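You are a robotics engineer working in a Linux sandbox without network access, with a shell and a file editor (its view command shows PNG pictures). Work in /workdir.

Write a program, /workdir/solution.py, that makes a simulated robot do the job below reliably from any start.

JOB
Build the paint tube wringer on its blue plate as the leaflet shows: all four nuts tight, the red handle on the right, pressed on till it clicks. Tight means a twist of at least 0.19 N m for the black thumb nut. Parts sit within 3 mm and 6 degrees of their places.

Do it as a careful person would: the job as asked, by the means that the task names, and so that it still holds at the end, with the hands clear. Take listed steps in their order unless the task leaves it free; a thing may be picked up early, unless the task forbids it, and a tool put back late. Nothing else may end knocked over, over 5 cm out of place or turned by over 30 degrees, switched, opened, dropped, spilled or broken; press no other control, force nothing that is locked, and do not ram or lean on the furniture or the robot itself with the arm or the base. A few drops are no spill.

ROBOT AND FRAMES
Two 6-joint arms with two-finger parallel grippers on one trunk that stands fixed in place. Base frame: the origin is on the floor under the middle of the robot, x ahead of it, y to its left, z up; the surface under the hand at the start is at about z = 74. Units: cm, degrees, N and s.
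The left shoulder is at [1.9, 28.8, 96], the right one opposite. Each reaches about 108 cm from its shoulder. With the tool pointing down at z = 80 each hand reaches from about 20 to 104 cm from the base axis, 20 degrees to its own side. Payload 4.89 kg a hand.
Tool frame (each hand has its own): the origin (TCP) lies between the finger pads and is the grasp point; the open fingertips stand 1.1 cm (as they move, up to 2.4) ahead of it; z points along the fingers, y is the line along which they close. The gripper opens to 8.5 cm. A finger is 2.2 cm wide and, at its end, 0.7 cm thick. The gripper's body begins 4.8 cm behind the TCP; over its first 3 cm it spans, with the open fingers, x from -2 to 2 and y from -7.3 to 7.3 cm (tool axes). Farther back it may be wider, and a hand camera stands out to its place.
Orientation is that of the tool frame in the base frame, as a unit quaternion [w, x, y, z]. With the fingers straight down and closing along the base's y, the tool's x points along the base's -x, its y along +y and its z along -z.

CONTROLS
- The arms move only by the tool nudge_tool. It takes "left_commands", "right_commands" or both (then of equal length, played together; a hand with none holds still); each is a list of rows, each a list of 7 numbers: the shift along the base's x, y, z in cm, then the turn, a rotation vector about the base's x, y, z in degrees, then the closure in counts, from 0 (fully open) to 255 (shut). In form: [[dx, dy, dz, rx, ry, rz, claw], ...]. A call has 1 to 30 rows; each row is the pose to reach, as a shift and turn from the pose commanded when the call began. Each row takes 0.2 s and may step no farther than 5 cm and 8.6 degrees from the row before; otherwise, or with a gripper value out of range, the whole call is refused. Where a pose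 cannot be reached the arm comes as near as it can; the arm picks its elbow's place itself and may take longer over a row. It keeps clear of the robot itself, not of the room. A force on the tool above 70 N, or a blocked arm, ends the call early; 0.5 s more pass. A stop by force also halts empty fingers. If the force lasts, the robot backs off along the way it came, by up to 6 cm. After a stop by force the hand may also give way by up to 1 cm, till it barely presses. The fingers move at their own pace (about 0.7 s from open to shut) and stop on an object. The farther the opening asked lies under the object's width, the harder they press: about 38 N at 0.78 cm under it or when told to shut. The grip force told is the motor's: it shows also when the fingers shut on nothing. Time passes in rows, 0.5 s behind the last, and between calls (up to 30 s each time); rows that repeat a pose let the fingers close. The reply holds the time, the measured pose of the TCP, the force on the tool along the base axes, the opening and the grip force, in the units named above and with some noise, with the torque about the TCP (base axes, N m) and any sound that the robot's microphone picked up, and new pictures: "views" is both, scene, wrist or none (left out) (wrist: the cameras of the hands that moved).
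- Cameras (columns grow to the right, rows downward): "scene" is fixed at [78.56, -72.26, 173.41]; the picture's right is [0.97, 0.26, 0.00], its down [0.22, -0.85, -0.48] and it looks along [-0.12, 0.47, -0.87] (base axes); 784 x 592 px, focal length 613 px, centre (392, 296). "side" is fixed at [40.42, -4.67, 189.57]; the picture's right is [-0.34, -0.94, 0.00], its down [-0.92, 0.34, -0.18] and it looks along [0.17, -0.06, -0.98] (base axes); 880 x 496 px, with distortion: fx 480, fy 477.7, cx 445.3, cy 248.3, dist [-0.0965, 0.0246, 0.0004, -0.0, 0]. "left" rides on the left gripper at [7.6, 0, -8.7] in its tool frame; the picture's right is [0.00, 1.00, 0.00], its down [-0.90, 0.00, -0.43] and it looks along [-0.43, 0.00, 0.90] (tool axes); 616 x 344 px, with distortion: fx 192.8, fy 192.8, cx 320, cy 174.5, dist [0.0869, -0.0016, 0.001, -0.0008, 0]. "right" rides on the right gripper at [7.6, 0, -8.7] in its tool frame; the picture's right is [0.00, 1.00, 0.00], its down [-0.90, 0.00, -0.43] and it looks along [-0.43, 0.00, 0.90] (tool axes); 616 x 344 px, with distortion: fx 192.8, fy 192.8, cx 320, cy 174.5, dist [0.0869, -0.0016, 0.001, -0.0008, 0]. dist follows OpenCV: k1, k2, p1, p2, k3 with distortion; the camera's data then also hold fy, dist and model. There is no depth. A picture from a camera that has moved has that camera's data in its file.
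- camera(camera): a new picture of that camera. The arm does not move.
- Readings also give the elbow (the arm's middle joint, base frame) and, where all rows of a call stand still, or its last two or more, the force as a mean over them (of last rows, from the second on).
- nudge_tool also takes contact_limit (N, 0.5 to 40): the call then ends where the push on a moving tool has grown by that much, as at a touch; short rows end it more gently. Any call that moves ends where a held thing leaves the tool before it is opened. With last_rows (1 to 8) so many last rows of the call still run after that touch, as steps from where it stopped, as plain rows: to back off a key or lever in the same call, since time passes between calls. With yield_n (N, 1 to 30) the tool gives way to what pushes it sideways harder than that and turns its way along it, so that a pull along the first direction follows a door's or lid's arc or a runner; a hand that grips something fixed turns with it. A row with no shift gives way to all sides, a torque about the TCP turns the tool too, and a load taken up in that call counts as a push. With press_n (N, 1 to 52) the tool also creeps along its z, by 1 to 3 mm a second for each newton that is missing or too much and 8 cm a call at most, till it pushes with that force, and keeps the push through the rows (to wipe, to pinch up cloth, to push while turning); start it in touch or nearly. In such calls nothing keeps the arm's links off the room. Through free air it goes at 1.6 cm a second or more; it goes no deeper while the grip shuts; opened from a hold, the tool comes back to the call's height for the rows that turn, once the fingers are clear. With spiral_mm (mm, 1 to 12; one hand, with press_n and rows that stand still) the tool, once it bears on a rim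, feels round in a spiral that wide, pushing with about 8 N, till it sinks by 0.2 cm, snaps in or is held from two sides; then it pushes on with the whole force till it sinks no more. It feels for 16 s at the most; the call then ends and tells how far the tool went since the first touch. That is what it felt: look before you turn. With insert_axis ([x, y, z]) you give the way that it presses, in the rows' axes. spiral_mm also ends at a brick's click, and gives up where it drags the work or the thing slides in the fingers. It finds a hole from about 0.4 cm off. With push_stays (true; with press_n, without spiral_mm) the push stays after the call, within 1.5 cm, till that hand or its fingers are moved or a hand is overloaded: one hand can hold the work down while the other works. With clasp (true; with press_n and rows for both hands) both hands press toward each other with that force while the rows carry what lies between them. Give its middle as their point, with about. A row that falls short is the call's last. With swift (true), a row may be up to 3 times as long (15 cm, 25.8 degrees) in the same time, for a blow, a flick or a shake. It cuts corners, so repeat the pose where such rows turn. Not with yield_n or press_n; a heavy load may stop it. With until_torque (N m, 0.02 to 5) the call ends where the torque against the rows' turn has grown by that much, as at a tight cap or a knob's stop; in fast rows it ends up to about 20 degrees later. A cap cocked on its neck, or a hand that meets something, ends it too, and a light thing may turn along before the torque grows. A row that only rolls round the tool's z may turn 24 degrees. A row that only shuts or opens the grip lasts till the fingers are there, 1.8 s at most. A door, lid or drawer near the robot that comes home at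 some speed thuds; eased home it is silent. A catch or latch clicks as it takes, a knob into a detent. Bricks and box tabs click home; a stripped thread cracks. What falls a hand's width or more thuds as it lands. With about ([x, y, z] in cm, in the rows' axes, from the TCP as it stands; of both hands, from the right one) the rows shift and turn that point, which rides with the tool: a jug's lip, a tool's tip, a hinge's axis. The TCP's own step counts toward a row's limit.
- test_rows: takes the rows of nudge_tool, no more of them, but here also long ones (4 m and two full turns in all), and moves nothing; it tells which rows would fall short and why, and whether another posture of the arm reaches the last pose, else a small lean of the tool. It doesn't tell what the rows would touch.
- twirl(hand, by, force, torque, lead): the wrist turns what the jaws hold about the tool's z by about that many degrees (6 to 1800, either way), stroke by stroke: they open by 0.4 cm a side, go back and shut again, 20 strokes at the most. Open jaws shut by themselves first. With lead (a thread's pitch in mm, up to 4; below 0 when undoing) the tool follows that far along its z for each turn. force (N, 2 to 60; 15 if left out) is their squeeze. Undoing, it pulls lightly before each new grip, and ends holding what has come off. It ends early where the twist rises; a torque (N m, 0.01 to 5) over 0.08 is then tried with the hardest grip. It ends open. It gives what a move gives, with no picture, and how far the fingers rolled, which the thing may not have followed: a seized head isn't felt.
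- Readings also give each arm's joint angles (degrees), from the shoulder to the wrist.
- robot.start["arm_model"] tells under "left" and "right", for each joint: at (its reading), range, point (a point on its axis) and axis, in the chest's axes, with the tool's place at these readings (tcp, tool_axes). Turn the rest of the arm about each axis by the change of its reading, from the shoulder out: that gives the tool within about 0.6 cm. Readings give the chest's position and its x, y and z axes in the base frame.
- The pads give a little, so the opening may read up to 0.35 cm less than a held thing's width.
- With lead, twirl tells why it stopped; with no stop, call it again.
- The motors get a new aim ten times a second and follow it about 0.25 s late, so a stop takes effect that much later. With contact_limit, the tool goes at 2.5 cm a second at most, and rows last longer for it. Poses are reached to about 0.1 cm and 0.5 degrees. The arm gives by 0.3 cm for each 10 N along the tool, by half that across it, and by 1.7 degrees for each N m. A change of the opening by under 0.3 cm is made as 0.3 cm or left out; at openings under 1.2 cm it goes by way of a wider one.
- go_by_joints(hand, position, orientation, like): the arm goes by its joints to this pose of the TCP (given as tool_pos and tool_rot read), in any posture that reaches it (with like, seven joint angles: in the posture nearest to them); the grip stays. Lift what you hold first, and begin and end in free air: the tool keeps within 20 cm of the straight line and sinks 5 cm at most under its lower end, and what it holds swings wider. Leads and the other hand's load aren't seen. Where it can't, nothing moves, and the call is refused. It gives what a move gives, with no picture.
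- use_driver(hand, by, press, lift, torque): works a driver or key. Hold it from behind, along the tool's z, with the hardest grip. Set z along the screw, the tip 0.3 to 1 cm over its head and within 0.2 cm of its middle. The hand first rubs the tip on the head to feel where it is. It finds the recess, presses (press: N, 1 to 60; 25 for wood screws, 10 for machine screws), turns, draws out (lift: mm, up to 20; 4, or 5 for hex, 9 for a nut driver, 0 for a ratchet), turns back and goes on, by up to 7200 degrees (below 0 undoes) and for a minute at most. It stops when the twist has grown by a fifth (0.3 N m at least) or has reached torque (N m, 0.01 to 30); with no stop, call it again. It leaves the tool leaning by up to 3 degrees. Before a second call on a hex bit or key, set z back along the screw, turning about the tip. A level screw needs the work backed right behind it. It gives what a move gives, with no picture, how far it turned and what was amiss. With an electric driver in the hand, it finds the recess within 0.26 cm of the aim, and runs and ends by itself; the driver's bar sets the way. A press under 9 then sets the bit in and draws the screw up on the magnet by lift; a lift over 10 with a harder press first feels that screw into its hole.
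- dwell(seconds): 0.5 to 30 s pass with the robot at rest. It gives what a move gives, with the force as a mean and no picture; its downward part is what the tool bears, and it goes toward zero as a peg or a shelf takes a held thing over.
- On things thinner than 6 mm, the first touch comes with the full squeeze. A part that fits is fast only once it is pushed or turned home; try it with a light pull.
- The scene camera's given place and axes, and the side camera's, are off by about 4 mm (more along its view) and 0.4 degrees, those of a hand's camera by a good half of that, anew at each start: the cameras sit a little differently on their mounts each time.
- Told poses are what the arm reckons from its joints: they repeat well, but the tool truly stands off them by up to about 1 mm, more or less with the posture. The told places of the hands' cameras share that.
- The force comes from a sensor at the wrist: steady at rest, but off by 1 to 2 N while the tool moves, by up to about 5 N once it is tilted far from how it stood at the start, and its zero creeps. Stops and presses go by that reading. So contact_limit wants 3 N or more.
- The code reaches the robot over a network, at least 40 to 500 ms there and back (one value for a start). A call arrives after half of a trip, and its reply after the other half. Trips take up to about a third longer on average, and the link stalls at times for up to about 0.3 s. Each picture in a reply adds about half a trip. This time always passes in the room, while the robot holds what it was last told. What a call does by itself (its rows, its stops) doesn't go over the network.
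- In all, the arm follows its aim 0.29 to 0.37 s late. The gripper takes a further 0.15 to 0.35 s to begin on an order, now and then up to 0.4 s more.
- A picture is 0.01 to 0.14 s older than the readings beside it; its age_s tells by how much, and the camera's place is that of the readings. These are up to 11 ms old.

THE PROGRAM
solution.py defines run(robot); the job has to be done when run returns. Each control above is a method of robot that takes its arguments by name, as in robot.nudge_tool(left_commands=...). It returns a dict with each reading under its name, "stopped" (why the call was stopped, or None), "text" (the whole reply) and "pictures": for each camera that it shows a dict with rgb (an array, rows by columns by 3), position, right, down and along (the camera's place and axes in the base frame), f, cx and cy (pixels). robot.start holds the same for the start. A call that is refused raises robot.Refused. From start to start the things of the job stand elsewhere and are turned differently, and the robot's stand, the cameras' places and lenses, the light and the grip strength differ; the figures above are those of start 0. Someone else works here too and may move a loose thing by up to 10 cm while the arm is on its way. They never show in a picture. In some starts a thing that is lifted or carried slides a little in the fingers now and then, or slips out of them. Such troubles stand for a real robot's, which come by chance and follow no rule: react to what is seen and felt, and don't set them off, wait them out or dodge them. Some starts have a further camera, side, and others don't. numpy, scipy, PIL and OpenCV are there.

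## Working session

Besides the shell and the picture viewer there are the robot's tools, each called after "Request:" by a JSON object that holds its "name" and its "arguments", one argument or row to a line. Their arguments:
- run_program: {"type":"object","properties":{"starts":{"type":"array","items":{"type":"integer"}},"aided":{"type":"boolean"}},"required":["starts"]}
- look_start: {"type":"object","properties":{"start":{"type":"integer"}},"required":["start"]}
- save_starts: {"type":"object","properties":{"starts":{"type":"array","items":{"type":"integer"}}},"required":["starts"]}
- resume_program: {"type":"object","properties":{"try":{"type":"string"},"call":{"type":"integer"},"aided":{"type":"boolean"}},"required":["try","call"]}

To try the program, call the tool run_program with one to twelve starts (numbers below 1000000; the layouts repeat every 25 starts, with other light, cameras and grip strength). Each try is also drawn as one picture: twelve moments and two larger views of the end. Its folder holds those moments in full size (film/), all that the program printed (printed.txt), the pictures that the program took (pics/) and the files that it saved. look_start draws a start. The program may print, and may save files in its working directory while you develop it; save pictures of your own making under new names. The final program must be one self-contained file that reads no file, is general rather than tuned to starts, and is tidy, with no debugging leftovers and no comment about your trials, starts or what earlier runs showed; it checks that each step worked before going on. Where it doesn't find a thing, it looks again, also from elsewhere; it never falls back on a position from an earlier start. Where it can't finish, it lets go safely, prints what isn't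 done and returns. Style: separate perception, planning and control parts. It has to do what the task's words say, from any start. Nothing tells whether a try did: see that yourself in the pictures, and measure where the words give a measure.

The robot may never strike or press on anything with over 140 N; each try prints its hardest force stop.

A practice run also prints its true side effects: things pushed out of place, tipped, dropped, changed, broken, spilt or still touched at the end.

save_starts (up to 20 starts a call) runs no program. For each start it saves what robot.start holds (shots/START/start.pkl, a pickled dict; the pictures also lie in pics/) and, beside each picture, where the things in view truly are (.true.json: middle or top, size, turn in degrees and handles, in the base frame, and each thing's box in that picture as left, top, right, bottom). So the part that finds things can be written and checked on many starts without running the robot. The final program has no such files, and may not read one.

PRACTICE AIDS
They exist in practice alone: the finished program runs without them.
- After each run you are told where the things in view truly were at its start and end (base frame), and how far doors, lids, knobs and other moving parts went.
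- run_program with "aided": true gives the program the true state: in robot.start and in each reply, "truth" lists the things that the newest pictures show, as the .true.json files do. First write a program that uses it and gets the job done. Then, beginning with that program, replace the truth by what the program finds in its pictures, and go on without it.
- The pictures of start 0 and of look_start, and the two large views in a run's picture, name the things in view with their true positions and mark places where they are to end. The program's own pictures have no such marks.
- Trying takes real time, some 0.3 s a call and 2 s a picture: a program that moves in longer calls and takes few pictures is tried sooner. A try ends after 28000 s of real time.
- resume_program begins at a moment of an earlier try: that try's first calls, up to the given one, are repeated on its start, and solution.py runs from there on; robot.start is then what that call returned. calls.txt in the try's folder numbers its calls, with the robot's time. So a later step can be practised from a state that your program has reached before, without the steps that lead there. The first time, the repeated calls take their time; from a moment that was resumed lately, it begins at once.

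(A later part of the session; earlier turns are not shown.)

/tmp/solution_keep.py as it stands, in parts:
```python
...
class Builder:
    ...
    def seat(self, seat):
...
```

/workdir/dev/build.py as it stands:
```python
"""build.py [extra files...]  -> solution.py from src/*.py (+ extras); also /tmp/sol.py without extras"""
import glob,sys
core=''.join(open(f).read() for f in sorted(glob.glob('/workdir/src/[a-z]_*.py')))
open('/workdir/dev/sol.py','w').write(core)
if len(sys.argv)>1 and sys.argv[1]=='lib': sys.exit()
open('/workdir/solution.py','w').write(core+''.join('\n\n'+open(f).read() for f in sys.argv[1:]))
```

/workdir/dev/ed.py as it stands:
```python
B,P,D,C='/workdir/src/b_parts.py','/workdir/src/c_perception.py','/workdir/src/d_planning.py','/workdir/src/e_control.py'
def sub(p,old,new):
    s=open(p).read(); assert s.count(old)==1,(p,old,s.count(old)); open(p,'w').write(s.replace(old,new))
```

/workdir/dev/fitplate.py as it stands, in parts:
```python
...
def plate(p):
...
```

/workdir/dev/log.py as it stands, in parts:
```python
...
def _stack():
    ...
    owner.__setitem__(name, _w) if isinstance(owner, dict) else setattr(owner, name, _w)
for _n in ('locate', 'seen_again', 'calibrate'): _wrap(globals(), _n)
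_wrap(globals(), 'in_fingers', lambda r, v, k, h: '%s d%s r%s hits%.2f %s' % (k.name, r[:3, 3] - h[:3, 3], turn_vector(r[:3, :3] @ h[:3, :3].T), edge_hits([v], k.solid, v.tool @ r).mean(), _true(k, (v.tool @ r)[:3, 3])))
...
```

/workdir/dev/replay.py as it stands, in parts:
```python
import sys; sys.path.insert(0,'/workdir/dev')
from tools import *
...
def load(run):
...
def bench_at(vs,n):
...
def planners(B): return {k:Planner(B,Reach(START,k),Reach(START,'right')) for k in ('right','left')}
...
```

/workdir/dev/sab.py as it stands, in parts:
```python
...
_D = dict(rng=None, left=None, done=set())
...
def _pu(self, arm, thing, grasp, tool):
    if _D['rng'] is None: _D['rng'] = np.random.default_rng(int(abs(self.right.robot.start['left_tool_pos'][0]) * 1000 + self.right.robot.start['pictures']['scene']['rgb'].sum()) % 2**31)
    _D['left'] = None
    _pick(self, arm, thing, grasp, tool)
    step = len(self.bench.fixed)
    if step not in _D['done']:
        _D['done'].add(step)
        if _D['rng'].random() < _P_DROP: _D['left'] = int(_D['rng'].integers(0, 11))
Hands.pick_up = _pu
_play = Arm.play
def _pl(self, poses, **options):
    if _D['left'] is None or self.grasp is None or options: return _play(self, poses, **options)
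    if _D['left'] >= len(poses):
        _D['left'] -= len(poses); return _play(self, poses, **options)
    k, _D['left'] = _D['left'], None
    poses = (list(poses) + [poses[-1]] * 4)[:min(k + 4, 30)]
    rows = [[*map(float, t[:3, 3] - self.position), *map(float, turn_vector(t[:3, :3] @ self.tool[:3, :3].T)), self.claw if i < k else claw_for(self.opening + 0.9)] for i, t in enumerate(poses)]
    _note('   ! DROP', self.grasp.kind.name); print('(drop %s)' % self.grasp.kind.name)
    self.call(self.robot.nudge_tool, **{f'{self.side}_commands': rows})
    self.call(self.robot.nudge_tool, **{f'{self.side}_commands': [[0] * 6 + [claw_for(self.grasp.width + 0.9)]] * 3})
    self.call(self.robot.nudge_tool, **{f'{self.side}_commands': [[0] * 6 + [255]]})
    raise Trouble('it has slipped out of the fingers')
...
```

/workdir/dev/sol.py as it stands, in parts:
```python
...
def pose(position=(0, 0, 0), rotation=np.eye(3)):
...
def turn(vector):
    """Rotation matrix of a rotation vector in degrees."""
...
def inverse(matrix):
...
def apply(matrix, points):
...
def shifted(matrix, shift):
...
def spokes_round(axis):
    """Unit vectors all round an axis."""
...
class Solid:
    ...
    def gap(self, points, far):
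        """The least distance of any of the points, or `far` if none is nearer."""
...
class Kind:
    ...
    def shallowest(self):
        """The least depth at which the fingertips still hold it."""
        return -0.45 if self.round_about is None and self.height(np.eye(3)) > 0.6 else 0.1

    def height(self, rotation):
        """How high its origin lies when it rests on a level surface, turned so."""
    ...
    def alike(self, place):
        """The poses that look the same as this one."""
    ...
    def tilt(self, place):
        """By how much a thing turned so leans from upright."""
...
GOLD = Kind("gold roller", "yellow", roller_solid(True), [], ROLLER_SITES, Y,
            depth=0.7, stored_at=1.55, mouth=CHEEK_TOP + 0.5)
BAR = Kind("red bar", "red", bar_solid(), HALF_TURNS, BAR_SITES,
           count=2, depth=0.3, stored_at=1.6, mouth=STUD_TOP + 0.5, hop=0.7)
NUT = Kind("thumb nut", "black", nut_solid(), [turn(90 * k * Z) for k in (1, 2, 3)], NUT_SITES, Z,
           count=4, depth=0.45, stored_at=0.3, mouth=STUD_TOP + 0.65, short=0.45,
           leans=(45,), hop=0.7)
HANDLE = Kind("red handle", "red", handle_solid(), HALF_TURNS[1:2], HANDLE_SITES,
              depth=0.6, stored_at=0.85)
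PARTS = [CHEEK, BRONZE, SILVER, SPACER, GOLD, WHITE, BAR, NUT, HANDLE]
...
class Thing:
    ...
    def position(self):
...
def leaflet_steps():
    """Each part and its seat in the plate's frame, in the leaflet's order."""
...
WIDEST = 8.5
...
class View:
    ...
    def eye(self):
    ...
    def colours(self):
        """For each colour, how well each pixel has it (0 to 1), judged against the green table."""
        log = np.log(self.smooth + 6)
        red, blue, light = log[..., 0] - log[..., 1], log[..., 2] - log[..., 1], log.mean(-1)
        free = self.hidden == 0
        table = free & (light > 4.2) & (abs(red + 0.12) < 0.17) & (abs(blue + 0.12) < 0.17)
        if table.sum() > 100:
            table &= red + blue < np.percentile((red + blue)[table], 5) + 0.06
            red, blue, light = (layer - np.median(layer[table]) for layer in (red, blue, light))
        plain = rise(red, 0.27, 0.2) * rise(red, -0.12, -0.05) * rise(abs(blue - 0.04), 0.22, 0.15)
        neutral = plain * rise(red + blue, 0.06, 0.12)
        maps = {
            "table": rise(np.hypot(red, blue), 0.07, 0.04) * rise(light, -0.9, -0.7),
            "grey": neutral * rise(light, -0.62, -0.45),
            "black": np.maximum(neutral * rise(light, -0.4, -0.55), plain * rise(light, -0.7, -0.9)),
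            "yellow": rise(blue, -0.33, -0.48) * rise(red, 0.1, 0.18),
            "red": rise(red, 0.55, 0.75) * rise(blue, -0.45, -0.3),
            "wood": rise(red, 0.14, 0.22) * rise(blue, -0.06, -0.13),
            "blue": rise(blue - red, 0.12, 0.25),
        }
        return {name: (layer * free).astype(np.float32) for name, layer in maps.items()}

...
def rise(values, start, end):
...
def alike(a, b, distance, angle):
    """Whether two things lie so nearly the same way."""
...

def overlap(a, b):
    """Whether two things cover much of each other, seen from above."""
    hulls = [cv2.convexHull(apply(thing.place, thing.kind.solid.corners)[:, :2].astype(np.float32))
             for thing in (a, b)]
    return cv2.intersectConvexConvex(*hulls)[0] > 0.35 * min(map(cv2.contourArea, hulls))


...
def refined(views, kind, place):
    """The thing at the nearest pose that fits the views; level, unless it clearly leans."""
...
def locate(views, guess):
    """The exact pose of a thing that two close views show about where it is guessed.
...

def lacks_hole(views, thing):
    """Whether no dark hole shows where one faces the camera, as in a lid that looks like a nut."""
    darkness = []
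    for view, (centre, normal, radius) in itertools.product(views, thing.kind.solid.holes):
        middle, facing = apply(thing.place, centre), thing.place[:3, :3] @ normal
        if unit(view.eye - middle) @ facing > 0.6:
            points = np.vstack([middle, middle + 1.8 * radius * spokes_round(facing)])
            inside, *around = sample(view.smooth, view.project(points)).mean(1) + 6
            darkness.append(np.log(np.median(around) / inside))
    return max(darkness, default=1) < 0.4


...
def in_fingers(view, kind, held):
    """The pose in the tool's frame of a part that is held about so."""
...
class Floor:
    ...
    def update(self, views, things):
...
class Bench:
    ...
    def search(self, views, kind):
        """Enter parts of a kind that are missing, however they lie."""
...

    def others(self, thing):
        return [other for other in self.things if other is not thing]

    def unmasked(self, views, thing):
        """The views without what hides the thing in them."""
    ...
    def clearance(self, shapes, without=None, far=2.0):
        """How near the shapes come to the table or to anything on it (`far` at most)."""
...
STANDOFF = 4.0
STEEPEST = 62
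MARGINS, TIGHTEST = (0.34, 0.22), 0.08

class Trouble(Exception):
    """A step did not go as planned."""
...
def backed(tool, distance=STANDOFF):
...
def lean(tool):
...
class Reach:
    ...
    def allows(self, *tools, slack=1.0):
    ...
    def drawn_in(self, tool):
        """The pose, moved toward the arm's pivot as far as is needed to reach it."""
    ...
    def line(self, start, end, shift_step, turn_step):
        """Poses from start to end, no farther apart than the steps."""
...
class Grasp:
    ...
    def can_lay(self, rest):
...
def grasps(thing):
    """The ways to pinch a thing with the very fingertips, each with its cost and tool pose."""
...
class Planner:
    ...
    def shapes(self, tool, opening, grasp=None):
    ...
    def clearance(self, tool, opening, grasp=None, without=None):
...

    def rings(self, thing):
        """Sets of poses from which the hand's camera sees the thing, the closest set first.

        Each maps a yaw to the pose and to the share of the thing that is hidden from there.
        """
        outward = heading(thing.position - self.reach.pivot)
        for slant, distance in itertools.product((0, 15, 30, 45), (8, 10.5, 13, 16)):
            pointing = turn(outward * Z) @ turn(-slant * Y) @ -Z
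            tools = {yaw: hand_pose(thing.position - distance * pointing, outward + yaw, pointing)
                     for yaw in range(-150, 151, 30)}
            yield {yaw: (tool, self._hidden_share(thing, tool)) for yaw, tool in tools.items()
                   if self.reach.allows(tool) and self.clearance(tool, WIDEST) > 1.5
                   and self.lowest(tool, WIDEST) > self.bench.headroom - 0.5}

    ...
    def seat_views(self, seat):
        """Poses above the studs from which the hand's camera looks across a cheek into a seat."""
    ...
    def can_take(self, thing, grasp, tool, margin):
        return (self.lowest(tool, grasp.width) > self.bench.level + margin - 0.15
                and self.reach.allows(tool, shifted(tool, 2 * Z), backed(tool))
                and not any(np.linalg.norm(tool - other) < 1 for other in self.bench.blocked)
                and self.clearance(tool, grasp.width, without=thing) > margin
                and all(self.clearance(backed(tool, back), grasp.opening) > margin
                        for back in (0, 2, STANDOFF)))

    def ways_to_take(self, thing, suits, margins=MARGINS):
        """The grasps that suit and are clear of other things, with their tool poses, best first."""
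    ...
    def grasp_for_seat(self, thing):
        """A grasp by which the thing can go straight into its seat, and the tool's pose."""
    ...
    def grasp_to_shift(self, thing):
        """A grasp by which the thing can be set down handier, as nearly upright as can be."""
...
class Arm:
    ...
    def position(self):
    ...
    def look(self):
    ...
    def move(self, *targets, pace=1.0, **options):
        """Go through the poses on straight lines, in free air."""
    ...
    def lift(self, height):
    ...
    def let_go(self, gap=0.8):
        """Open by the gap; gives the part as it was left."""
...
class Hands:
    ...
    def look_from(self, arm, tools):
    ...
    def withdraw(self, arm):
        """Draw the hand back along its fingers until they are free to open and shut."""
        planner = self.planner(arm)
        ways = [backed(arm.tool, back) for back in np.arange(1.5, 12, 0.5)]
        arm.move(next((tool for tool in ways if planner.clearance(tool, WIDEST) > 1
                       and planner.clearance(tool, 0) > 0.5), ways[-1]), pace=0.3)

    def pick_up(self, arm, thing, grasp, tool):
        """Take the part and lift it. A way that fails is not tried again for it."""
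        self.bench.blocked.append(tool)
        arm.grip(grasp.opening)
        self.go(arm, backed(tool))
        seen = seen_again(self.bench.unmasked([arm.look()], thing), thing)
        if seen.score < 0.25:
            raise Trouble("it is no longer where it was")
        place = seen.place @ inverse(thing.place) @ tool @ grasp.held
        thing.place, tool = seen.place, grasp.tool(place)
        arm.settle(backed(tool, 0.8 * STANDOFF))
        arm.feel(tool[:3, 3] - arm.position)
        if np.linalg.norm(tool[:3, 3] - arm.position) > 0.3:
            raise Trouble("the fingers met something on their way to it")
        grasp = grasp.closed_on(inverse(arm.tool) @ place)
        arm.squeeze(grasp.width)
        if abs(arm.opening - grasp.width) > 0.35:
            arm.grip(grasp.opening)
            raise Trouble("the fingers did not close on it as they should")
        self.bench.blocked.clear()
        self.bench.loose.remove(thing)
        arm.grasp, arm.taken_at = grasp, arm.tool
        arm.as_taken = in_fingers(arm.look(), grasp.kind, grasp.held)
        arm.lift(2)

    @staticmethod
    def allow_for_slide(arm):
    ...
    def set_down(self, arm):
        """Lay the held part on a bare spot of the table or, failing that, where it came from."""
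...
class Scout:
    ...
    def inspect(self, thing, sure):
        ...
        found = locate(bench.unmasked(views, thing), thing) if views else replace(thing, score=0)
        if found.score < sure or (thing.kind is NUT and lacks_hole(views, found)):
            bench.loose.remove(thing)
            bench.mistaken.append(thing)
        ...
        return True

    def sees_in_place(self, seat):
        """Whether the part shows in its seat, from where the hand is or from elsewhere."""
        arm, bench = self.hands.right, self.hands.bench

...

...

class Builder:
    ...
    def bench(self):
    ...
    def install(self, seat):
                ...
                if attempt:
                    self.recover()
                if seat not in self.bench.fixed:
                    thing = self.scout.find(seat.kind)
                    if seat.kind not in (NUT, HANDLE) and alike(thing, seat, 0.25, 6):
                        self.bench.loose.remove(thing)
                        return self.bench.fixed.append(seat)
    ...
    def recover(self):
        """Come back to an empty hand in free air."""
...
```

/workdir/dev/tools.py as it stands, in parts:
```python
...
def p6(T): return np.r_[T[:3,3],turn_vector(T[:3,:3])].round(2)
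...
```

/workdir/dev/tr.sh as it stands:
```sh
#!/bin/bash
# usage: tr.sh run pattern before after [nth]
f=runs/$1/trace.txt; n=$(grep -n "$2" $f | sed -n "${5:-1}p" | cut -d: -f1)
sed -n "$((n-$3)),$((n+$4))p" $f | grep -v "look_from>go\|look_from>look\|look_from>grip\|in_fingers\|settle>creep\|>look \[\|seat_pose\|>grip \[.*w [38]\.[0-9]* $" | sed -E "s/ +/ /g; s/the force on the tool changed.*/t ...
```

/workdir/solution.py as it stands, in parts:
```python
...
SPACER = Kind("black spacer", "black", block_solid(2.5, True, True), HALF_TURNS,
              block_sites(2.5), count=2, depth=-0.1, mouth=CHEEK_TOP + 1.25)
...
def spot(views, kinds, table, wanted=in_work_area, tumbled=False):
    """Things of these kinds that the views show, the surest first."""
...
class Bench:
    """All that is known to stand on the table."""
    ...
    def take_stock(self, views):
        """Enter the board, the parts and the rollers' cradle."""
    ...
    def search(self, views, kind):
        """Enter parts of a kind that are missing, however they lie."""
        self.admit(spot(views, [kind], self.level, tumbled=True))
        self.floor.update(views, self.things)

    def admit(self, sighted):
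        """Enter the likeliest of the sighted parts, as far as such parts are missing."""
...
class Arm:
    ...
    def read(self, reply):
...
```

```bash
cd /workdir && cp -r src dev/src_018 && cat > /tmp/e1.py <<'E'
import sys; sys.path.insert(0,'/workdir/dev')
from ed import *
# colours
sub(P,'''        plain = rise(red, 0.27, 0.2) * rise(red, -0.12, -0.05) * rise(abs(blue - 0.04), 0.22, 0.15)
        neutral = plain * rise(red + blue, 0.06, 0.12)
''','''        plain = rise(red, 0.27, 0.2) * rise(red, -0.12, -0.05) * rise(abs(blue - 0.04), 0.22, 0.15)
        neutral = plain * rise(red + blue, 0.06, 0.12)
        dark = np.maximum(neutral * rise(light, -0.4, -0.55), plain * rise(light, -0.7, -0.9))
''')
sub(P,'''            "black": np.maximum(neutral * rise(light, -0.4, -0.55), plain * rise(light, -0.7, -0.9)),
''','''            "black": dark * rise(blue - red, 0.12, 0.06),
''')
sub(P,'''    def others(self, thing):
''','''    def has_room_for(self, thing):
        """Whether the thing could lie so without cutting deep into what is fixed."""
        points = apply(thing.place, thing.kind.solid.probes)
        return all(other.kind.solid.gap(apply(inverse(other.place), points), 1) > -0.45
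                   for other in self.fixed)

    def others(self, thing):
''')
sub(B,'''        return -0.45 if self.round_about is None and self.height(np.eye(3)) > 0.6 else 0.1
''','''        return 0.35 - min(self.height(np.eye(3)), 0.8) if self.round_about is None else 0.1
''')
# planning
sub(D,'''    def rings(self, thing):
''','''    def way_back(self, tool):
        """Poses by which the empty hand draws back until its fingers are free to open and shut."""
        ways = [[backed(tool, back)] for back in np.arange(0, STANDOFF + 0.1, 0.5)]
        ways += [[backed(tool), shifted(backed(tool), up * Z)] for up in np.arange(0.5, 9, 0.5)]
        ways = [list(map(self.reach.drawn_in, way)) for way in ways]
        return next((way for way in ways if self.clearance(way[-1], WIDEST) > 1
                     and self.clearance(way[-1], 0) > 0.5), ways[-1])

    def way_out(self, tool, grasp, without=None):
        """The nearest pose from which a held part can be lifted straight up; None if it's caught."""
        def free(start, end):
            return all(self.reach.allows(step, slack=0.2)
                       and self.clearance(step, grasp.width, grasp, without) > margin
                       for step in self.reach.line(start, end, 0.5, 12))

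        margin = min(self.clearance(tool, grasp.width, grasp, without), 0.1) - 0.15
        raised = shifted(tool, 0.5 * Z)
        shifts = [0 * X] + [far * spoke for far in (1.5, 3, 5) for spoke in spokes_round(Z)[::2]]
        return next((out for out in (shifted(raised, shift) for shift in shifts)
                     if free(raised, out) and free(out, shifted(out, 6 * Z))), None)

    def rings(self, thing):
''')
sub(D,'''                        for back in (0, 2, STANDOFF)))
''','''                        for back in (0, 2, STANDOFF))
                and self.way_out(tool, grasp, thing) is not None)
''')
# control
sub(C,'''        """Draw the hand back along its fingers until they are free to open and shut."""
        planner = self.planner(arm)
        ways = [backed(arm.tool, back) for back in np.arange(1.5, 12, 0.5)]
        arm.move(next((tool for tool in ways if planner.clearance(tool, WIDEST) > 1
                       and planner.clearance(tool, 0) > 0.5), ways[-1]), pace=0.3)
''','''        arm.move(*self.planner(arm).way_back(arm.tool), pace=0.3)

    def lift_out(self, arm):
        """Lift the held part a little, drawing it aside first if something overhangs it."""
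        out = self.planner(arm).way_out(arm.tool, arm.grasp)
        if out is None:
            self.bench.loose.append(arm.let_go())
            raise Trouble("it is caught under something")
        arm.move(shifted(arm.tool, 0.5 * Z), out, shifted(out, 1.5 * Z), pace=0.2)
''')
sub(C,'''        arm.as_taken = in_fingers(arm.look(), grasp.kind, grasp.held)
        arm.lift(2)
''','''        arm.as_taken = in_fingers(arm.look(), grasp.kind, grasp.held)
        self.lift_out(arm)
''')
sub(C,'''            arm.lift(2)
            return self.hands.set_down(arm)
''','''            self.hands.lift_out(arm)
            return self.hands.set_down(arm)
''')
sub(C,'''        if found.score < sure or (thing.kind is NUT and lacks_hole(views, found)):
''','''        if (found.score < sure or not bench.has_room_for(found)
                or (thing.kind is NUT and lacks_hole(views, found))):
''')
E
python /tmp/e1.py && python dev/build.py lib && cat > /tmp/t1.py <<'E'
import sys; sys.path.insert(0,'/workdir/dev')
from replay import *
vs=load('018_start82')
for ns in [(808,810,812),(830,832,834),(880,882,884),(932,934,936)]:
    B=bench_at(vs,ns[0]); B.loose=[t for t in B.loose if not(t.kind is NUT and t.position[0]>65)]
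    t0=time.time(); B.search([v for v in vs if v.n in ns],NUT)
    print(ns,[(p6(t.place),round(t.score,2)) for t in B.loose if t.kind is NUT],time.time()-t0)
x=[t for t in B.loose if t.kind is NUT and t.position[0]>65][0]
for ns in [(803,806),(875,878)]:
    f=locate(B.unmasked([v for v in vs if v.n in ns],x),x); print(p6(f.place),NUT.tilt(f.place),f.score,f.evidence,B.has_room_for(f))
x.place=f.place
PL=planners(B)
t0=time.time(); g=PL['right'].grasp_for_seat(x); print('seat',g and (p6(g[0].held),lean(g[1])),time.time()-t0)
t0=time.time(); g=PL['right'].grasp_to_shift(x); print('shift',g and (p6(g[0].held),lean(g[1]),p6(PL['right'].way_out(g[1],g[0],x)),p6(g[1])),time.time()-t0)
y=Thing(NUT,pose((77.22,-22.23,77.35),turn((29.77,-97.42,-24.01))))
f=locate(B.unmasked([v for v in vs if v.n in (908,910)],y),y); print('false',p6(f.place),f.score,B.has_room_for(f),B.has_room_for(y))
vs=load('018_start97')
n=[v.n for v in vs if 'inspect' in v.tag and any(k=='red bar' and abs(p[1,3]+21.5)<.3 for k,p,_ in v.bench[1])][2]
B=bench_at(vs,n); x=[t for t in B.loose if t.kind is BAR][0]; print(p6(x.place),B.has_room_for(x)); PL=planners(B)
t0=time.time(); g=PL['right'].grasp_for_seat(x); print('seat',g and (p6(g[0].held),lean(g[1])),time.time()-t0)
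t0=time.time(); g=PL['right'].grasp_to_shift(x); print('shift',g and (p6(g[0].held),lean(g[1]),p6(PL['right'].way_out(g[1],g[0],x)),p6(g[1])),time.time()-t0)
E
OMP_NUM_THREADS=1 timeout 550 python -u /tmp/t1.py
```

```text
(808, 810, 812) [(array([ 61.28, -43.05,  75.54,   0.  ,  -0.  ,   0.  ]), np.float64(0.8)), (array([ 72.95, -30.92,  75.66,  -0.  ,  -0.  ,  -0.36]), np.float64(0.62))] 6.830571413040161
(830, 832, 834) [(array([ 61.28, -43.05,  75.54,   0.  ,  -0.  ,   0.  ]), np.float64(0.8)), (array([ 72.97, -30.95,  75.56,  -0.  ,  -0.  ,  11.34]), np.float64(0.64))] 6.333277225494385
(880, 882, 884) [(array([ 61.28, -43.05,  75.54,   0.  ,  -0.  ,   0.  ]), np.float64(0.8)), (array([ 72.97, -30.87,  75.65,  -0.  ,   0.  ,  -0.03]), np.float64(0.63))] 5.534307479858398
(932, 934, 936) [(array([ 61.28, -43.05,  75.54,   0.  ,  -0.  ,   0.  ]), np.float64(0.8)), (array([ 72.96, -30.93,  75.61,  -0.  ,   0.  ,  16.82]), np.float64(0.61))] 6.565919399261475
[ 72.98 -30.96  75.71 -10.56   1.6   -7.82] 10.673411564787262 0.710643525025593 46.5406145346531 True
[ 73.03 -30.97  75.76  -8.19  -0.76  16.51] 8.196964058310193 0.7101251049961003 47.8401588603628 True
seat None 1.1441409587860107
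shift (array([  0.02,   0.  ,   2.31, 179.83,   0.  ,  -7.85]), np.float64(9.563639969304468), array([ 72.77, -30.7 ,  78.53, -21.61, 172.39, -11.45]), array([ 72.77, -30.7 ,  78.03, -21.61, 172.39, -11.45])) 1.070059061050415
false [  77.25  -22.3    77.23  135.23   -7.58 -111.16] 0.5628330437068831 False False
[ 77.81 -21.54  75.4   -0.     0.     4.48] True
seat None 0.1597754955291748
shift None 11.641885995864868
```

```bash
cd /workdir && cat > /tmp/t2.py <<'E'
import sys; sys.path.insert(0,'/workdir/dev')
from replay import *
vs=load('018_start97')
n=[v.n for v in vs if 'inspect' in v.tag and any(k=='red bar' and abs(p[1,3]+21.5)<.3 for k,p,_ in v.bench[1])][2]
B=bench_at(vs,n); x=[t for t in B.loose if t.kind is BAR][0]; PL=planners(B)['right']
rows=[]
for cost,g,tool in grasps(x):
    if not PL.reach.allows(tool): continue
    c0=PL.clearance(tool,g.width,without=x)
    if c0<-0.1: continue
    c=[PL.clearance(backed(tool,b),g.opening) for b in (0,2,4)]
    rows.append((min(c0,*c),g,tool,c0,c))
rows.sort(key=lambda r:-r[0])
for m,g,tool,c0,c in rows[:25:2]:
    o=PL.way_out(tool,g,x)
    print('%.2f'%m,g.width,p6(g.held),'lean%.0f'%lean(tool),'%.2f'%c0,np.round(c,2),[g.can_lay(r) for r in BAR.lays][:2],None if o is None else (o-tool)[:3,3])
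    print('    ',[(t.kind.name,round(min(min(t.kind.solid.gap(apply(inverse(t.place)@pl,s.probes),2),s.gap(apply(inverse(pl)@t.place,t.kind.solid.probes),2)) for s,pl in PL.shapes(tool,g.opening)),2)) for t in B.fixed if min(min(t.kind.solid.gap(apply(inverse(t.place)@pl,s.probes),2),s.gap(apply(inverse(pl)@t.place,t.kind.solid.probes),2)) for s,pl in PL.shapes(tool,g.opening))<.5])
E
OMP_NUM_THREADS=1 timeout 550 python -u /tmp/t2.py
```

```text
0.07 7.6 [ 0.    0.    1.54 15.69 15.69 89.  ] lean20 0.07 [0.2  0.69 1.22] [False, True] [-2.263 -1.97   0.5  ]
     [('plate', np.float64(0.29)), ('cheek', np.float64(0.2))]
0.07 7.6 [  -0.      0.      1.54 -116.4  -116.4    20.53] lean20 0.07 [0.2  0.69 1.22] [True, False] [-2.263 -1.97   0.5  ]
     [('plate', np.float64(0.29)), ('cheek', np.float64(0.2))]
0.07 7.6 [ -0.     0.     1.54 116.4  116.4   20.53] lean20 0.07 [0.2  0.69 1.22] [True, False] [-2.263 -1.97   0.5  ]
     [('plate', np.float64(0.29)), ('cheek', np.float64(0.2))]
0.07 7.6 [ -0.     0.     1.54 -15.69 -15.69  89.  ] lean20 0.07 [0.2  0.69 1.22] [False, True] [-2.263 -1.97   0.5  ]
     [('plate', np.float64(0.29)), ('cheek', np.float64(0.2))]
0.07 7.6 [   0.      0.      1.54 -119.27 -119.27   15.7 ] lean15 0.07 [0.13 0.53 1.  ] [True, False] [-2.263 -1.97   0.5  ]
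     [('plate', np.float64(0.4)), ('cheek', np.float64(0.13))]
0.07 7.6 [ -0.     0.     1.54 119.27 119.27  15.7 ] lean15 0.07 [0.13 0.53 1.  ] [True, False] [-2.263 -1.97   0.5  ]
     [('plate', np.float64(0.4)), ('cheek', np.float64(0.13))]
0.07 7.6 [ -0.     0.     1.54 -11.77 -11.77  89.44] lean15 0.07 [0.13 0.53 1.  ] [False, True] [-2.263 -1.97   0.5  ]
     [('plate', np.float64(0.4)), ('cheek', np.float64(0.13))]
0.07 7.6 [ 0.    0.    1.54 11.77 11.77 89.44] lean15 0.07 [0.13 0.53 1.  ] [False, True] [-2.263 -1.97   0.5  ]
     [('plate', np.float64(0.4)), ('cheek', np.float64(0.13))]
0.00 7.6 [-0.8   0.    1.19  3.93  3.93 89.94] lean5 0.00 [0.25 0.9  1.06] [False, True] [-2.263 -1.97   0.5  ]
     [('plate', np.float64(0.25)), ('cheek', np.float64(0.33))]
0.00 7.6 [ 0.8   0.    1.19 -3.93 -3.93 89.94] lean5 0.00 [0.25 0.9  1.06] [False, True] [-2.263 -1.97   0.5  ]
     [('plate', np.float64(0.25)), ('cheek', np.float64(0.33))]
0.00 7.6 [  0.8    0.     1.19 124.72 124.72   5.45] lean5 0.00 [0.25 0.9  1.06] [True, False] [-2.263 -1.97   0.5  ]
     [('plate', np.float64(0.25)), ('cheek', np.float64(0.33))]
0.00 7.6 [  -0.8     0.      1.19 -124.72 -124.72    5.45] lean5 0.00 [0.25 0.9  1.06] [True, False] [-2.263 -1.97   0.5  ]
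     [('plate', np.float64(0.25)), ('cheek', np.float64(0.33))]
-0.01 7.6 [   0.      0.      1.54 -122.05 -122.05   10.68] lean10 -0.01 [0.05 0.37 0.68] [True, False] [-2.263 -1.97   0.5  ]
     [('plate', np.float64(0.44)), ('cheek', np.float64(0.05))]
```

```bash
cd /workdir && cat > /tmp/e2.py <<'E'
import sys; sys.path.insert(0,'/workdir/dev')
from ed import *
sub(D,'MARGINS, TIGHTEST = (0.34, 0.22), 0.08','MARGINS, TIGHTEST = (0.34, 0.22), 0.04')
E
python /tmp/e2.py && python dev/build.py lib && OMP_NUM_THREADS=1 timeout 550 python -u /tmp/t1.py | tail -3; OMP_NUM_THREADS=1 timeout 400 python -u /tmp/a.py; grep -n "DROP" runs/018_start102/trace.txt; dev/tr.sh 018_start102 "DROP black" 12 25 | cut -c1-150
```

```text
[ 77.81 -21.54  75.4   -0.     0.     4.48] True
seat None 0.1574726104736328
shift (array([ -0.  ,   0.  ,   1.54, 119.27, 119.27,  15.7 ]), np.float64(14.999960315343515), array([  75.58,  -23.91,   77.39, -114.28, -123.59,  -15.05]), array([  77.84,  -21.94,   76.89, -114.28, -123.59,  -15.05])) 9.205321073532104
013_start82 [ 93.5  -27.42  75.27   0.28   4.4    0.62] tilt 0.30554823238159656
  NONE
  t 12.864774942398071
013_start78 [ 98.73 -58.22  75.81   0.    -0.     3.15] tilt 0.00011459347208369784
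  seat [  0.9    0.     1.06 127.28 127.28   0.  ] lean 9.000000001831491 low 74.40808117711296
  t 0.5787832736968994
013_start76 [ 80.69 -43.78  75.08  -8.97  11.    32.62] tilt 14.001207831834781
  seat [  0.9    0.     1.36 127.28 127.28   0.  ] lean 6.666582207580108 low 74.27053704407359
  t 0.5134584903717041
013_start77 [ 59.12 -28.68  75.21  25.01  87.52  25.77] tilt 89.99988540188482
  shift w 1.3 [ -0.     0.     1.98 -90.     0.     0.  ] lean 0 -> 45 [ 59.   -27.    75.61  35.18  35.18  84.92] tilt 45
  shift w 2.4 [   0.03    0.      1.98   -0.   -170.     -0.  ] lean 35 -> 10 [ 59.   -27.    74.68   0.     0.     0.  ] tilt 0
  seat [  0.     0.     2.12 180.    -0.     0.  ] lean 0.00011459347208369784 low 74.43496337996513
  t 2.767880439758301
123:   ! DROP cheek
298:   ! DROP bronze block
417:   ! DROP black spacer
#273 603s r fetch>pick_up>go [ 62.58 -11.49 81.78] ln0 F [ 0.6 -0.4 -0.1] w 3.63 
 = seen_again black spacer [ 62.64 -11.49 75.31 -0. -0. 30.61] tilt0 sc0.87 ev0 TRUE-[-0.04 -0.01 -0.11] tilt 0
#278 609s r fetch>pick_up>feel [ 62.68 -11.44 77.87] ln0 F [ 0.5 -0.3 -0.5] w 3.63 
#279 611s r fetch>pick_up>squeeze>grip [ 62.67 -11.44 77.87] ln0 F [ 0.3 -0.2 -0.4] w 2.41 
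#281 613s r fetch>pick_up>lift [ 62.66 -11.53 79.8 ] ln0 F [ 0.3 0. -0.9] w 2.41 
 ! DROP black spacer
#282 617s r fit>lower_into>line_up>go [ 73.52 -18.7 90.28] ln0 F [ 0.2 -0.2 -0.6] w 3.37 
#283 618s r fit>lower_into>line_up>go [ 73.52 -18.7 90.28] ln0 F [ 0.4 -0.2 -0.5] w 3.37 
#284 620s r fit>lower_into>line_up>go [ 73.52 -18.7 90.28] ln0 F [ 0.2 -0.2 -0.3] w 0.0 
 ! TROUBLE it has slipped out of the fingers
#285 621s r recover>withdraw [ 73.55 -18.7 91.76] ln0 F [ 0.3 -0.2 -0.4] w 1.39 
 = search 
 black spacer [ 81.18 -8.45 75.32 -0. -0. 149.31] tilt0 sc0.76 ev385 TRUE-[ 0.02 0.05 -0.12] tilt 0
 = locate black spacer [ 81.18 -8.44 75.32 0. 0. 149.21] tilt0 sc0.00 ev-0 TRUE-[ 5.62 6.74 -0.12] tilt 0
```

```bash
cd /workdir && cat > /tmp/e3.py <<'E'
import sys; sys.path.insert(0,'/workdir/dev')
from ed import *
sub(D,'''        return next((out for out in (shifted(raised, shift) for shift in shifts)
                     if free(raised, out) and free(out, shifted(out, 6 * Z))), None)
''','''        for out in (shifted(raised, shift) for shift in shifts):
            if free(raised, out) and free(out, self.reach.drawn_in(shifted(out, 6 * Z))):
                return out
        return None
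''')
sub(P,'''def lacks_hole(views, thing):
''','''def in_column(views, seat, top):
    """The part as the views best show it in its seat, or on its way there from a height."""
    return max((refined(views, seat.kind, shifted(seat.place, lift * Z))
                for lift in np.arange(0, top + 0.4 - seat.position[2], 0.4)),
               key=lambda thing: thing.evidence)


def lacks_hole(views, thing):
''')
sub(C,'''    def sees_in_place(self, seat):
''','''    def look_into(self, seat):
        """Enter a part that was lost over its seat, if it has fallen into that or part way."""
        arm, bench = self.hands.right, self.hands.bench
        views = self.hands.look_from(arm, self.hands.planner(arm).seat_views(seat)[:2])
        found = in_column(bench.unmasked(views, seat), seat, bench.level + seat.kind.mouth)
        if found.score > self.IN_PLACE:
            del self.last_seen[seat.kind]
            if is_seated(found, seat):
                bench.fixed.append(seat)
            else:
                bench.loose.append(found)

    def lost_over(self, seat):
        last = self.last_seen.get(seat.kind)
        return last is not None and np.linalg.norm((last - seat.position)[:2]) < 5

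    def sees_in_place(self, seat):
''')
sub(P,'''def overlap(a, b):
''','''def is_seated(thing, seat):
    """Whether a part that needs no screwing or pressing lies in its seat."""
    return seat.kind not in (NUT, HANDLE) and alike(thing, seat, 0.25, 6)


def overlap(a, b):
''')
sub(C,'''                    if seat.kind not in (NUT, HANDLE) and alike(thing, seat, 0.25, 6):
''','''                    if is_seated(thing, seat):
''')
sub(C,'''                    self.recover()
                if seat not in self.bench.fixed:
''','''                    self.recover()
                    if seat.kind is not HANDLE and self.scout.lost_over(seat):
                        self.scout.look_into(seat)
                if seat not in self.bench.fixed:
''')
E
python /tmp/e3.py && python dev/build.py lib && cat > /tmp/t3.py <<'E'
import sys; sys.path.insert(0,'/workdir/dev')
from replay import *
vs=load('013_start82'); B=bench_at(vs,535); B.floor.update([u for u in vs if u.n<=535][-2:],B.things); PL=planners(B)
x=[t for t in B.loose if t.kind is GOLD][0]
t0=time.time(); g=PL['right'].grasp_for_seat(x) or PL['right'].grasp_to_shift(x); print(g and (p6(g[0].held),lean(g[1])),time.time()-t0)
# in_column on views of seats: present (after fitting) and absent (the next part's seat)
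steps=leaflet_steps()
for run in ['014_start84','014_start88','018_start98']:
    vs=load(run)
    for v in vs:
        if 'sees_in_place' not in v.tag: continue
        B=bench_at([v],v.n); seat=B.fixed[-1]
        if seat.kind not in PARTS: continue
        f=in_column(B.unmasked([v],seat),seat,B.level+seat.kind.mouth)
        k=sum(t.kind in PARTS for t in B.fixed); nk,ns=steps[k]; nseat=Thing(nk,B.plate.place@pose(ns))
        g=in_column(B.unmasked([v],nseat),nseat,B.level+nk.mouth)
        print(run[-2:],v.n,'%-14s sc%.2f'%(seat.kind.name,f.score),(f.position-seat.position).round(2),is_seated(f,seat),'| absent %-14s sc%.2f'%(nk.name,g.score),(g.position-nseat.position).round(2),is_seated(g,nseat))
E
OMP_NUM_THREADS=1 timeout 570 python -u /tmp/t3.py
```

```text
(array([-0.8 ,  0.  ,  1.83,  0.  ,  5.  ,  0.  ]), np.float64(4.952118427660774)) 7.353057861328125
84 63 cheek          sc0.77 [ 0.08  0.12 -0.13] True | absent cheek          sc0.00 [-0.05 -0.04 -0.01] True
84 106 cheek          sc0.72 [ 0.03  0.08 -0.11] True | absent bronze block   sc0.00 [-0.35  0.26  0.16] False
84 153 bronze block   sc0.00 [ 0.04 -0.    0.04] True | absent bronze block   sc0.00 [-0.03  0.17 -0.16] False
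84 155 bronze block   sc0.69 [ 0.05 -0.01  0.1 ] True | absent bronze block   sc0.00 [-0.06 -0.33  0.04] False
84 180 bronze block   sc0.00 [ 0.02 -0.    0.03] True | absent silver roller  sc0.00 [0.27 0.74 1.89] False
84 182 bronze block   sc0.74 [ 0.03 -0.01  0.09] True | absent silver roller  sc0.03 [ 0.56  0.54 -0.27] False
84 206 silver roller  sc0.71 [0.02 0.12 0.32] False | absent black spacer   sc0.26 [ 0.   -0.13 -0.77] False
84 233 black spacer   sc0.00 [-0.12 -0.06  0.24] False | absent black spacer   sc0.00 [-0.13  0.09  0.35] False
84 235 black spacer   sc0.80 [ 0.02 -0.05  0.2 ] True | absent black spacer   sc0.24 [0.5  0.48 0.75] False
84 262 black spacer   sc0.00 [-0.    0.11  0.18] False | absent gold roller    sc0.07 [ 0.38 -0.04  1.2 ] False
84 264 black spacer   sc0.71 [-0.05  0.06 -0.01] True | absent gold roller    sc0.11 [0.26 0.52 3.23] False
84 290 gold roller    sc0.76 [-0.02  0.13  0.86] False | absent white block    sc0.35 [0.69 0.13 0.89] False
84 321 white block    sc0.90 [ 0.03 -0.04  0.02] True | absent white block    sc0.35 [ 0.14 -0.13  0.24] False
84 378 white block    sc0.89 [ 0.02 -0.02  0.09] True | absent red bar        sc0.00 [0.04 0.01 0.02] True
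84 403 red bar        sc0.89 [ 0.06  0.06 -0.03] True | absent red bar        sc0.00 [ 0.22  0.02 -0.13] False
84 428 red bar        sc0.88 [ 0.05 -0.13 -0.04] True | absent thumb nut      sc0.00 [-0.    0.02  0.02] False
88 62 cheek          sc0.76 [-0.01  0.1  -0.14] True | absent cheek          sc0.00 [0.03 0.03 0.  ] True
88 108 cheek          sc0.70 [ 0.04 -0.03 -0.14] True | absent bronze block   sc0.00 [-0.08 -0.04  0.02] True
88 160 bronze block   sc0.00 [ 0.04  0.04 -0.05] True | absent bronze block   sc0.00 [-0.09  0.14 -0.16] False
88 162 bronze block   sc0.70 [-0.   -0.16  0.53] False | absent bronze block   sc0.00 [-0.   -0.42  0.05] False
88 213 bronze block   sc0.00 [-0.07 -0.09  0.01] True | absent silver roller  sc0.03 [-0.4   0.81  3.84] False
88 215 bronze block   sc0.73 [-0.06 -0.21  0.41] False | absent silver roller  sc0.04 [-0.1   0.59  0.14] False
88 238 silver roller  sc0.74 [ 0.02 -0.05  0.72] False | absent black spacer   sc0.14 [ 0.26 -0.7  -0.44] False
88 263 black spacer   sc0.00 [ 0.01 -0.06  0.18] True | absent black spacer   sc0.00 [-0.47  0.1  -0.04] False
88 265 black spacer   sc0.81 [-0.01 -0.02  0.02] True | absent black spacer   sc0.26 [0.55 0.31 0.27] False
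88 316 black spacer   sc0.00 [-0.02  0.07  0.11] True | absent gold roller    sc0.07 [ 0.77 -0.3  -0.06] False
88 318 black spacer   sc0.75 [ 0.03 -0.02  0.06] True | absent gold roller    sc0.08 [0.06 0.69 2.8 ] False
88 344 gold roller    sc0.71 [-0.03 -0.17  0.9 ] False | absent white block    sc0.43 [ 0.49 -0.31  0.1 ] False
88 378 white block    sc0.89 [0.04 0.02 0.02] True | absent white block    sc0.42 [-0.16  0.25  0.71] False
88 412 white block    sc0.90 [ 0.04 -0.01  0.04] True | absent red bar        sc0.00 [ 0.05  0.06 -0.  ] True
88 435 red bar        sc0.90 [ 0.05  0.16 -0.07] True | absent red bar        sc0.00 [ 0.   -0.07 -1.11] False
88 458 red bar        sc0.82 [ 0.01 -0.07 -0.04] True | absent thumb nut      sc0.00 [ 0.09 -0.06  0.03] False
98 62 cheek          sc0.69 [ 0.07 -0.04 -0.09] True | absent cheek          sc0.00 [-0.19  0.01 -0.09] True
98 134 cheek          sc0.68 [ 0.04  0.07 -0.09] True | absent bronze block   sc0.00 [-0.38  0.27  0.17] False
98 161 bronze block   sc0.00 [ 0.16 -0.03  0.05] True | absent bronze block   sc0.00 [-0.09  0.12 -0.16] False
98 163 bronze block   sc0.73 [0.01 0.05 0.03] True | absent bronze block   sc0.00 [-0.03 -0.3   0.04] False
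98 188 bronze block   sc0.00 [0.03 0.01 0.02] True | absent silver roller  sc0.03 [-0.32  0.78  3.69] False
98 190 bronze block   sc0.72 [-0.04 -0.12  0.38] False | absent silver roller  sc0.06 [ 0.43  0.31 -0.4 ] False
98 243 silver roller  sc0.71 [0.08 0.13 0.38] False | absent black spacer   sc0.34 [0.27 0.2  0.23] False
98 281 black spacer   sc0.00 [-0.06 -0.09  0.28] False | absent black spacer   sc0.29 [-0.48  0.31 -0.73] False
98 283 black spacer   sc0.80 [ 0.03 -0.11  0.24] False | absent black spacer   sc0.18 [0.31 0.3  0.49] False
98 361 black spacer   sc0.00 [-0.05  0.07  0.28] False | absent gold roller    sc0.08 [ 0.45 -0.74  0.64] False
98 363 black spacer   sc0.73 [ 0.04  0.1  -0.03] True | absent gold roller    sc0.07 [0.12 0.68 2.9 ] False
98 388 gold roller    sc0.71 [ 0.07  0.02 -0.11] True | absent white block    sc0.38 [ 0.1  -0.34  0.14] False
98 420 white block    sc0.88 [-0.05 -0.    0.16] True | absent white block    sc0.33 [ 0.27 -0.27  0.33] False
98 504 white block    sc0.90 [-0.03 -0.01  0.13] True | absent red bar        sc0.00 [0.02 0.04 0.03] True
98 578 red bar        sc0.90 [ 0.    0.04 -0.08] True | absent red bar        sc0.00 [-0.32 -0.01 -0.11] False
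98 600 red bar        sc0.89 [-0.03 -0.11 -0.04] True | absent thumb nut      sc0.00 [0.16 0.04 0.05] False
```

```bash
cd /workdir && cat > /tmp/e4.py <<'E'
import sys; sys.path.insert(0,'/workdir/dev')
from ed import *
sub(C,'''        if found.score > self.IN_PLACE:
            del''','''        if found.score > self.SURE:
            del''')
sub(P,'''        """Enter parts of a kind that are missing, however they lie."""
        self.admit(spot(views, [kind], self.level, tumbled=True))
''','''        """Enter parts of a kind that are missing, however they lie, also on top of the work."""
        def over_plate(point):
            return np.linalg.norm((point - self.plate.position)[:2]) < 10

        self.admit(spot(views, [kind], self.level, tumbled=True)
                   + spot(views, [kind], self.level + 5, over_plate, tumbled=True))
''')
S='/workdir/dev/sab.py'
sub(S,'''_D['left'] = int(_D['rng'].integers(0, 11))
''','''_D['left'] = int(_D['rng'].integers(0, 11)) if _D['rng'].random() < 0.5 or not grasp.fit_for_seat else 'late'
''')
sub(S,'''    if _D['left'] >= len(poses):
''','''    if _D['left'] == 'late':
        if 'line_up' not in _stack() or len(poses) < 3: return _play(self, poses, **options)
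        _D['left'] = max(0, len(poses) - 1 - int(_D['rng'].integers(0, 4)))
    if _D['left'] >= len(poses):
''')
L='/workdir/dev/log.py'
sub(L,"for _n in ('locate', 'seen_again', 'calibrate')","for _n in ('locate', 'seen_again', 'calibrate', 'in_column')")
E
python /tmp/e4.py && python dev/build.py dev/log.py dev/sab.py && python -c "
import ast;ast.parse(open('/workdir/solution.py').read())"; cat > /tmp/t4.py <<'E'
import sys; sys.path.insert(0,'/workdir/dev')
from replay import *
# regression of the black mask: nut and spacer scores in close views, and the first survey
for run in ['014_start84','014_start89','014_start93','018_start98']:
    vs=load(run); out=[]
    ins=[v for v in vs if v.tag.endswith('find>inspect>look_from')]
    for a,b in zip(ins[::2],ins[1::2]):
        B=bench_at([a],a.n); c=[t for t in B.loose if t.kind in (NUT,SPACER) and np.linalg.norm(t.position[:2]-a.tool[:2,3])<1]
        if c: f=refined(B.unmasked([a,b],c[0]),c[0].kind,c[0].place); out.append('%s%.2f'%(c[0].kind.name[0],f.score))
    first=[u for u in vs if u.bench][0]; B=bench_at([first],first.n); old=[(t.kind.name[0],round(t.score,2)) for t in B.loose if t.kind in (NUT,SPACER)]
    B2=Bench(B.plate); B2.take_stock([u for u in vs if 'survey' in u.tag and not u.bench])
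    print(run,out,'\n   old',[(a,float(b)) for a,b in old],'\n   new',[(t.kind.name[0],float(round(t.score,2))) for t in B2.loose if t.kind in (NUT,SPACER)],len(B2.loose))
E
OMP_NUM_THREADS=1 timeout 570 python -u /tmp/t4.py
```

```text
014_start84 ['b0.83', 'b0.84', 't0.84', 't0.79', 't0.79', 't0.86'] 
   old [('t', 0.84), ('t', 0.83), ('t', 0.77), ('t', 0.76), ('b', 0.74), ('b', 0.73)] 
   new [('t', 0.84), ('t', 0.83), ('t', 0.77), ('t', 0.76), ('b', 0.74), ('b', 0.73)] 17
014_start89 ['b0.82', 'b0.76', 'b0.83', 't0.01', 't0.86', 't0.81', 't0.80', 't0.86'] 
   old [('t', 0.85), ('t', 0.81), ('t', 0.78), ('t', 0.78), ('b', 0.75), ('b', 0.74)] 
   new [('t', 0.85), ('t', 0.81), ('t', 0.78), ('t', 0.78), ('b', 0.75), ('b', 0.74)] 17
014_start93 ['b0.78', 'b0.80', 't0.85', 't0.86', 't0.71', 't0.81'] 
   old [('t', 0.83), ('t', 0.82), ('t', 0.76), ('b', 0.76), ('b', 0.75), ('t', 0.71)] 
   new [('t', 0.83), ('t', 0.82), ('t', 0.76), ('b', 0.76), ('b', 0.75), ('t', 0.71)] 17
018_start98 ['b0.00', 'b0.79', 'b0.74', 'b0.77', 't0.83', 't0.85', 't0.77', 't0.62', 't0.84', 't0.84', 't0.78', 't0.83', 't0.79', 't0.78', 't0.81', 't0.84'] 
   old [('t', 0.8), ('t', 0.8), ('b', 0.78), ('t', 0.77), ('b', 0.76), ('t', 0.73)] 
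   new [('t', 0.8), ('t', 0.79), ('b', 0.78), ('t', 0.77), ('b', 0.73), ('t', 0.72)] 17
```

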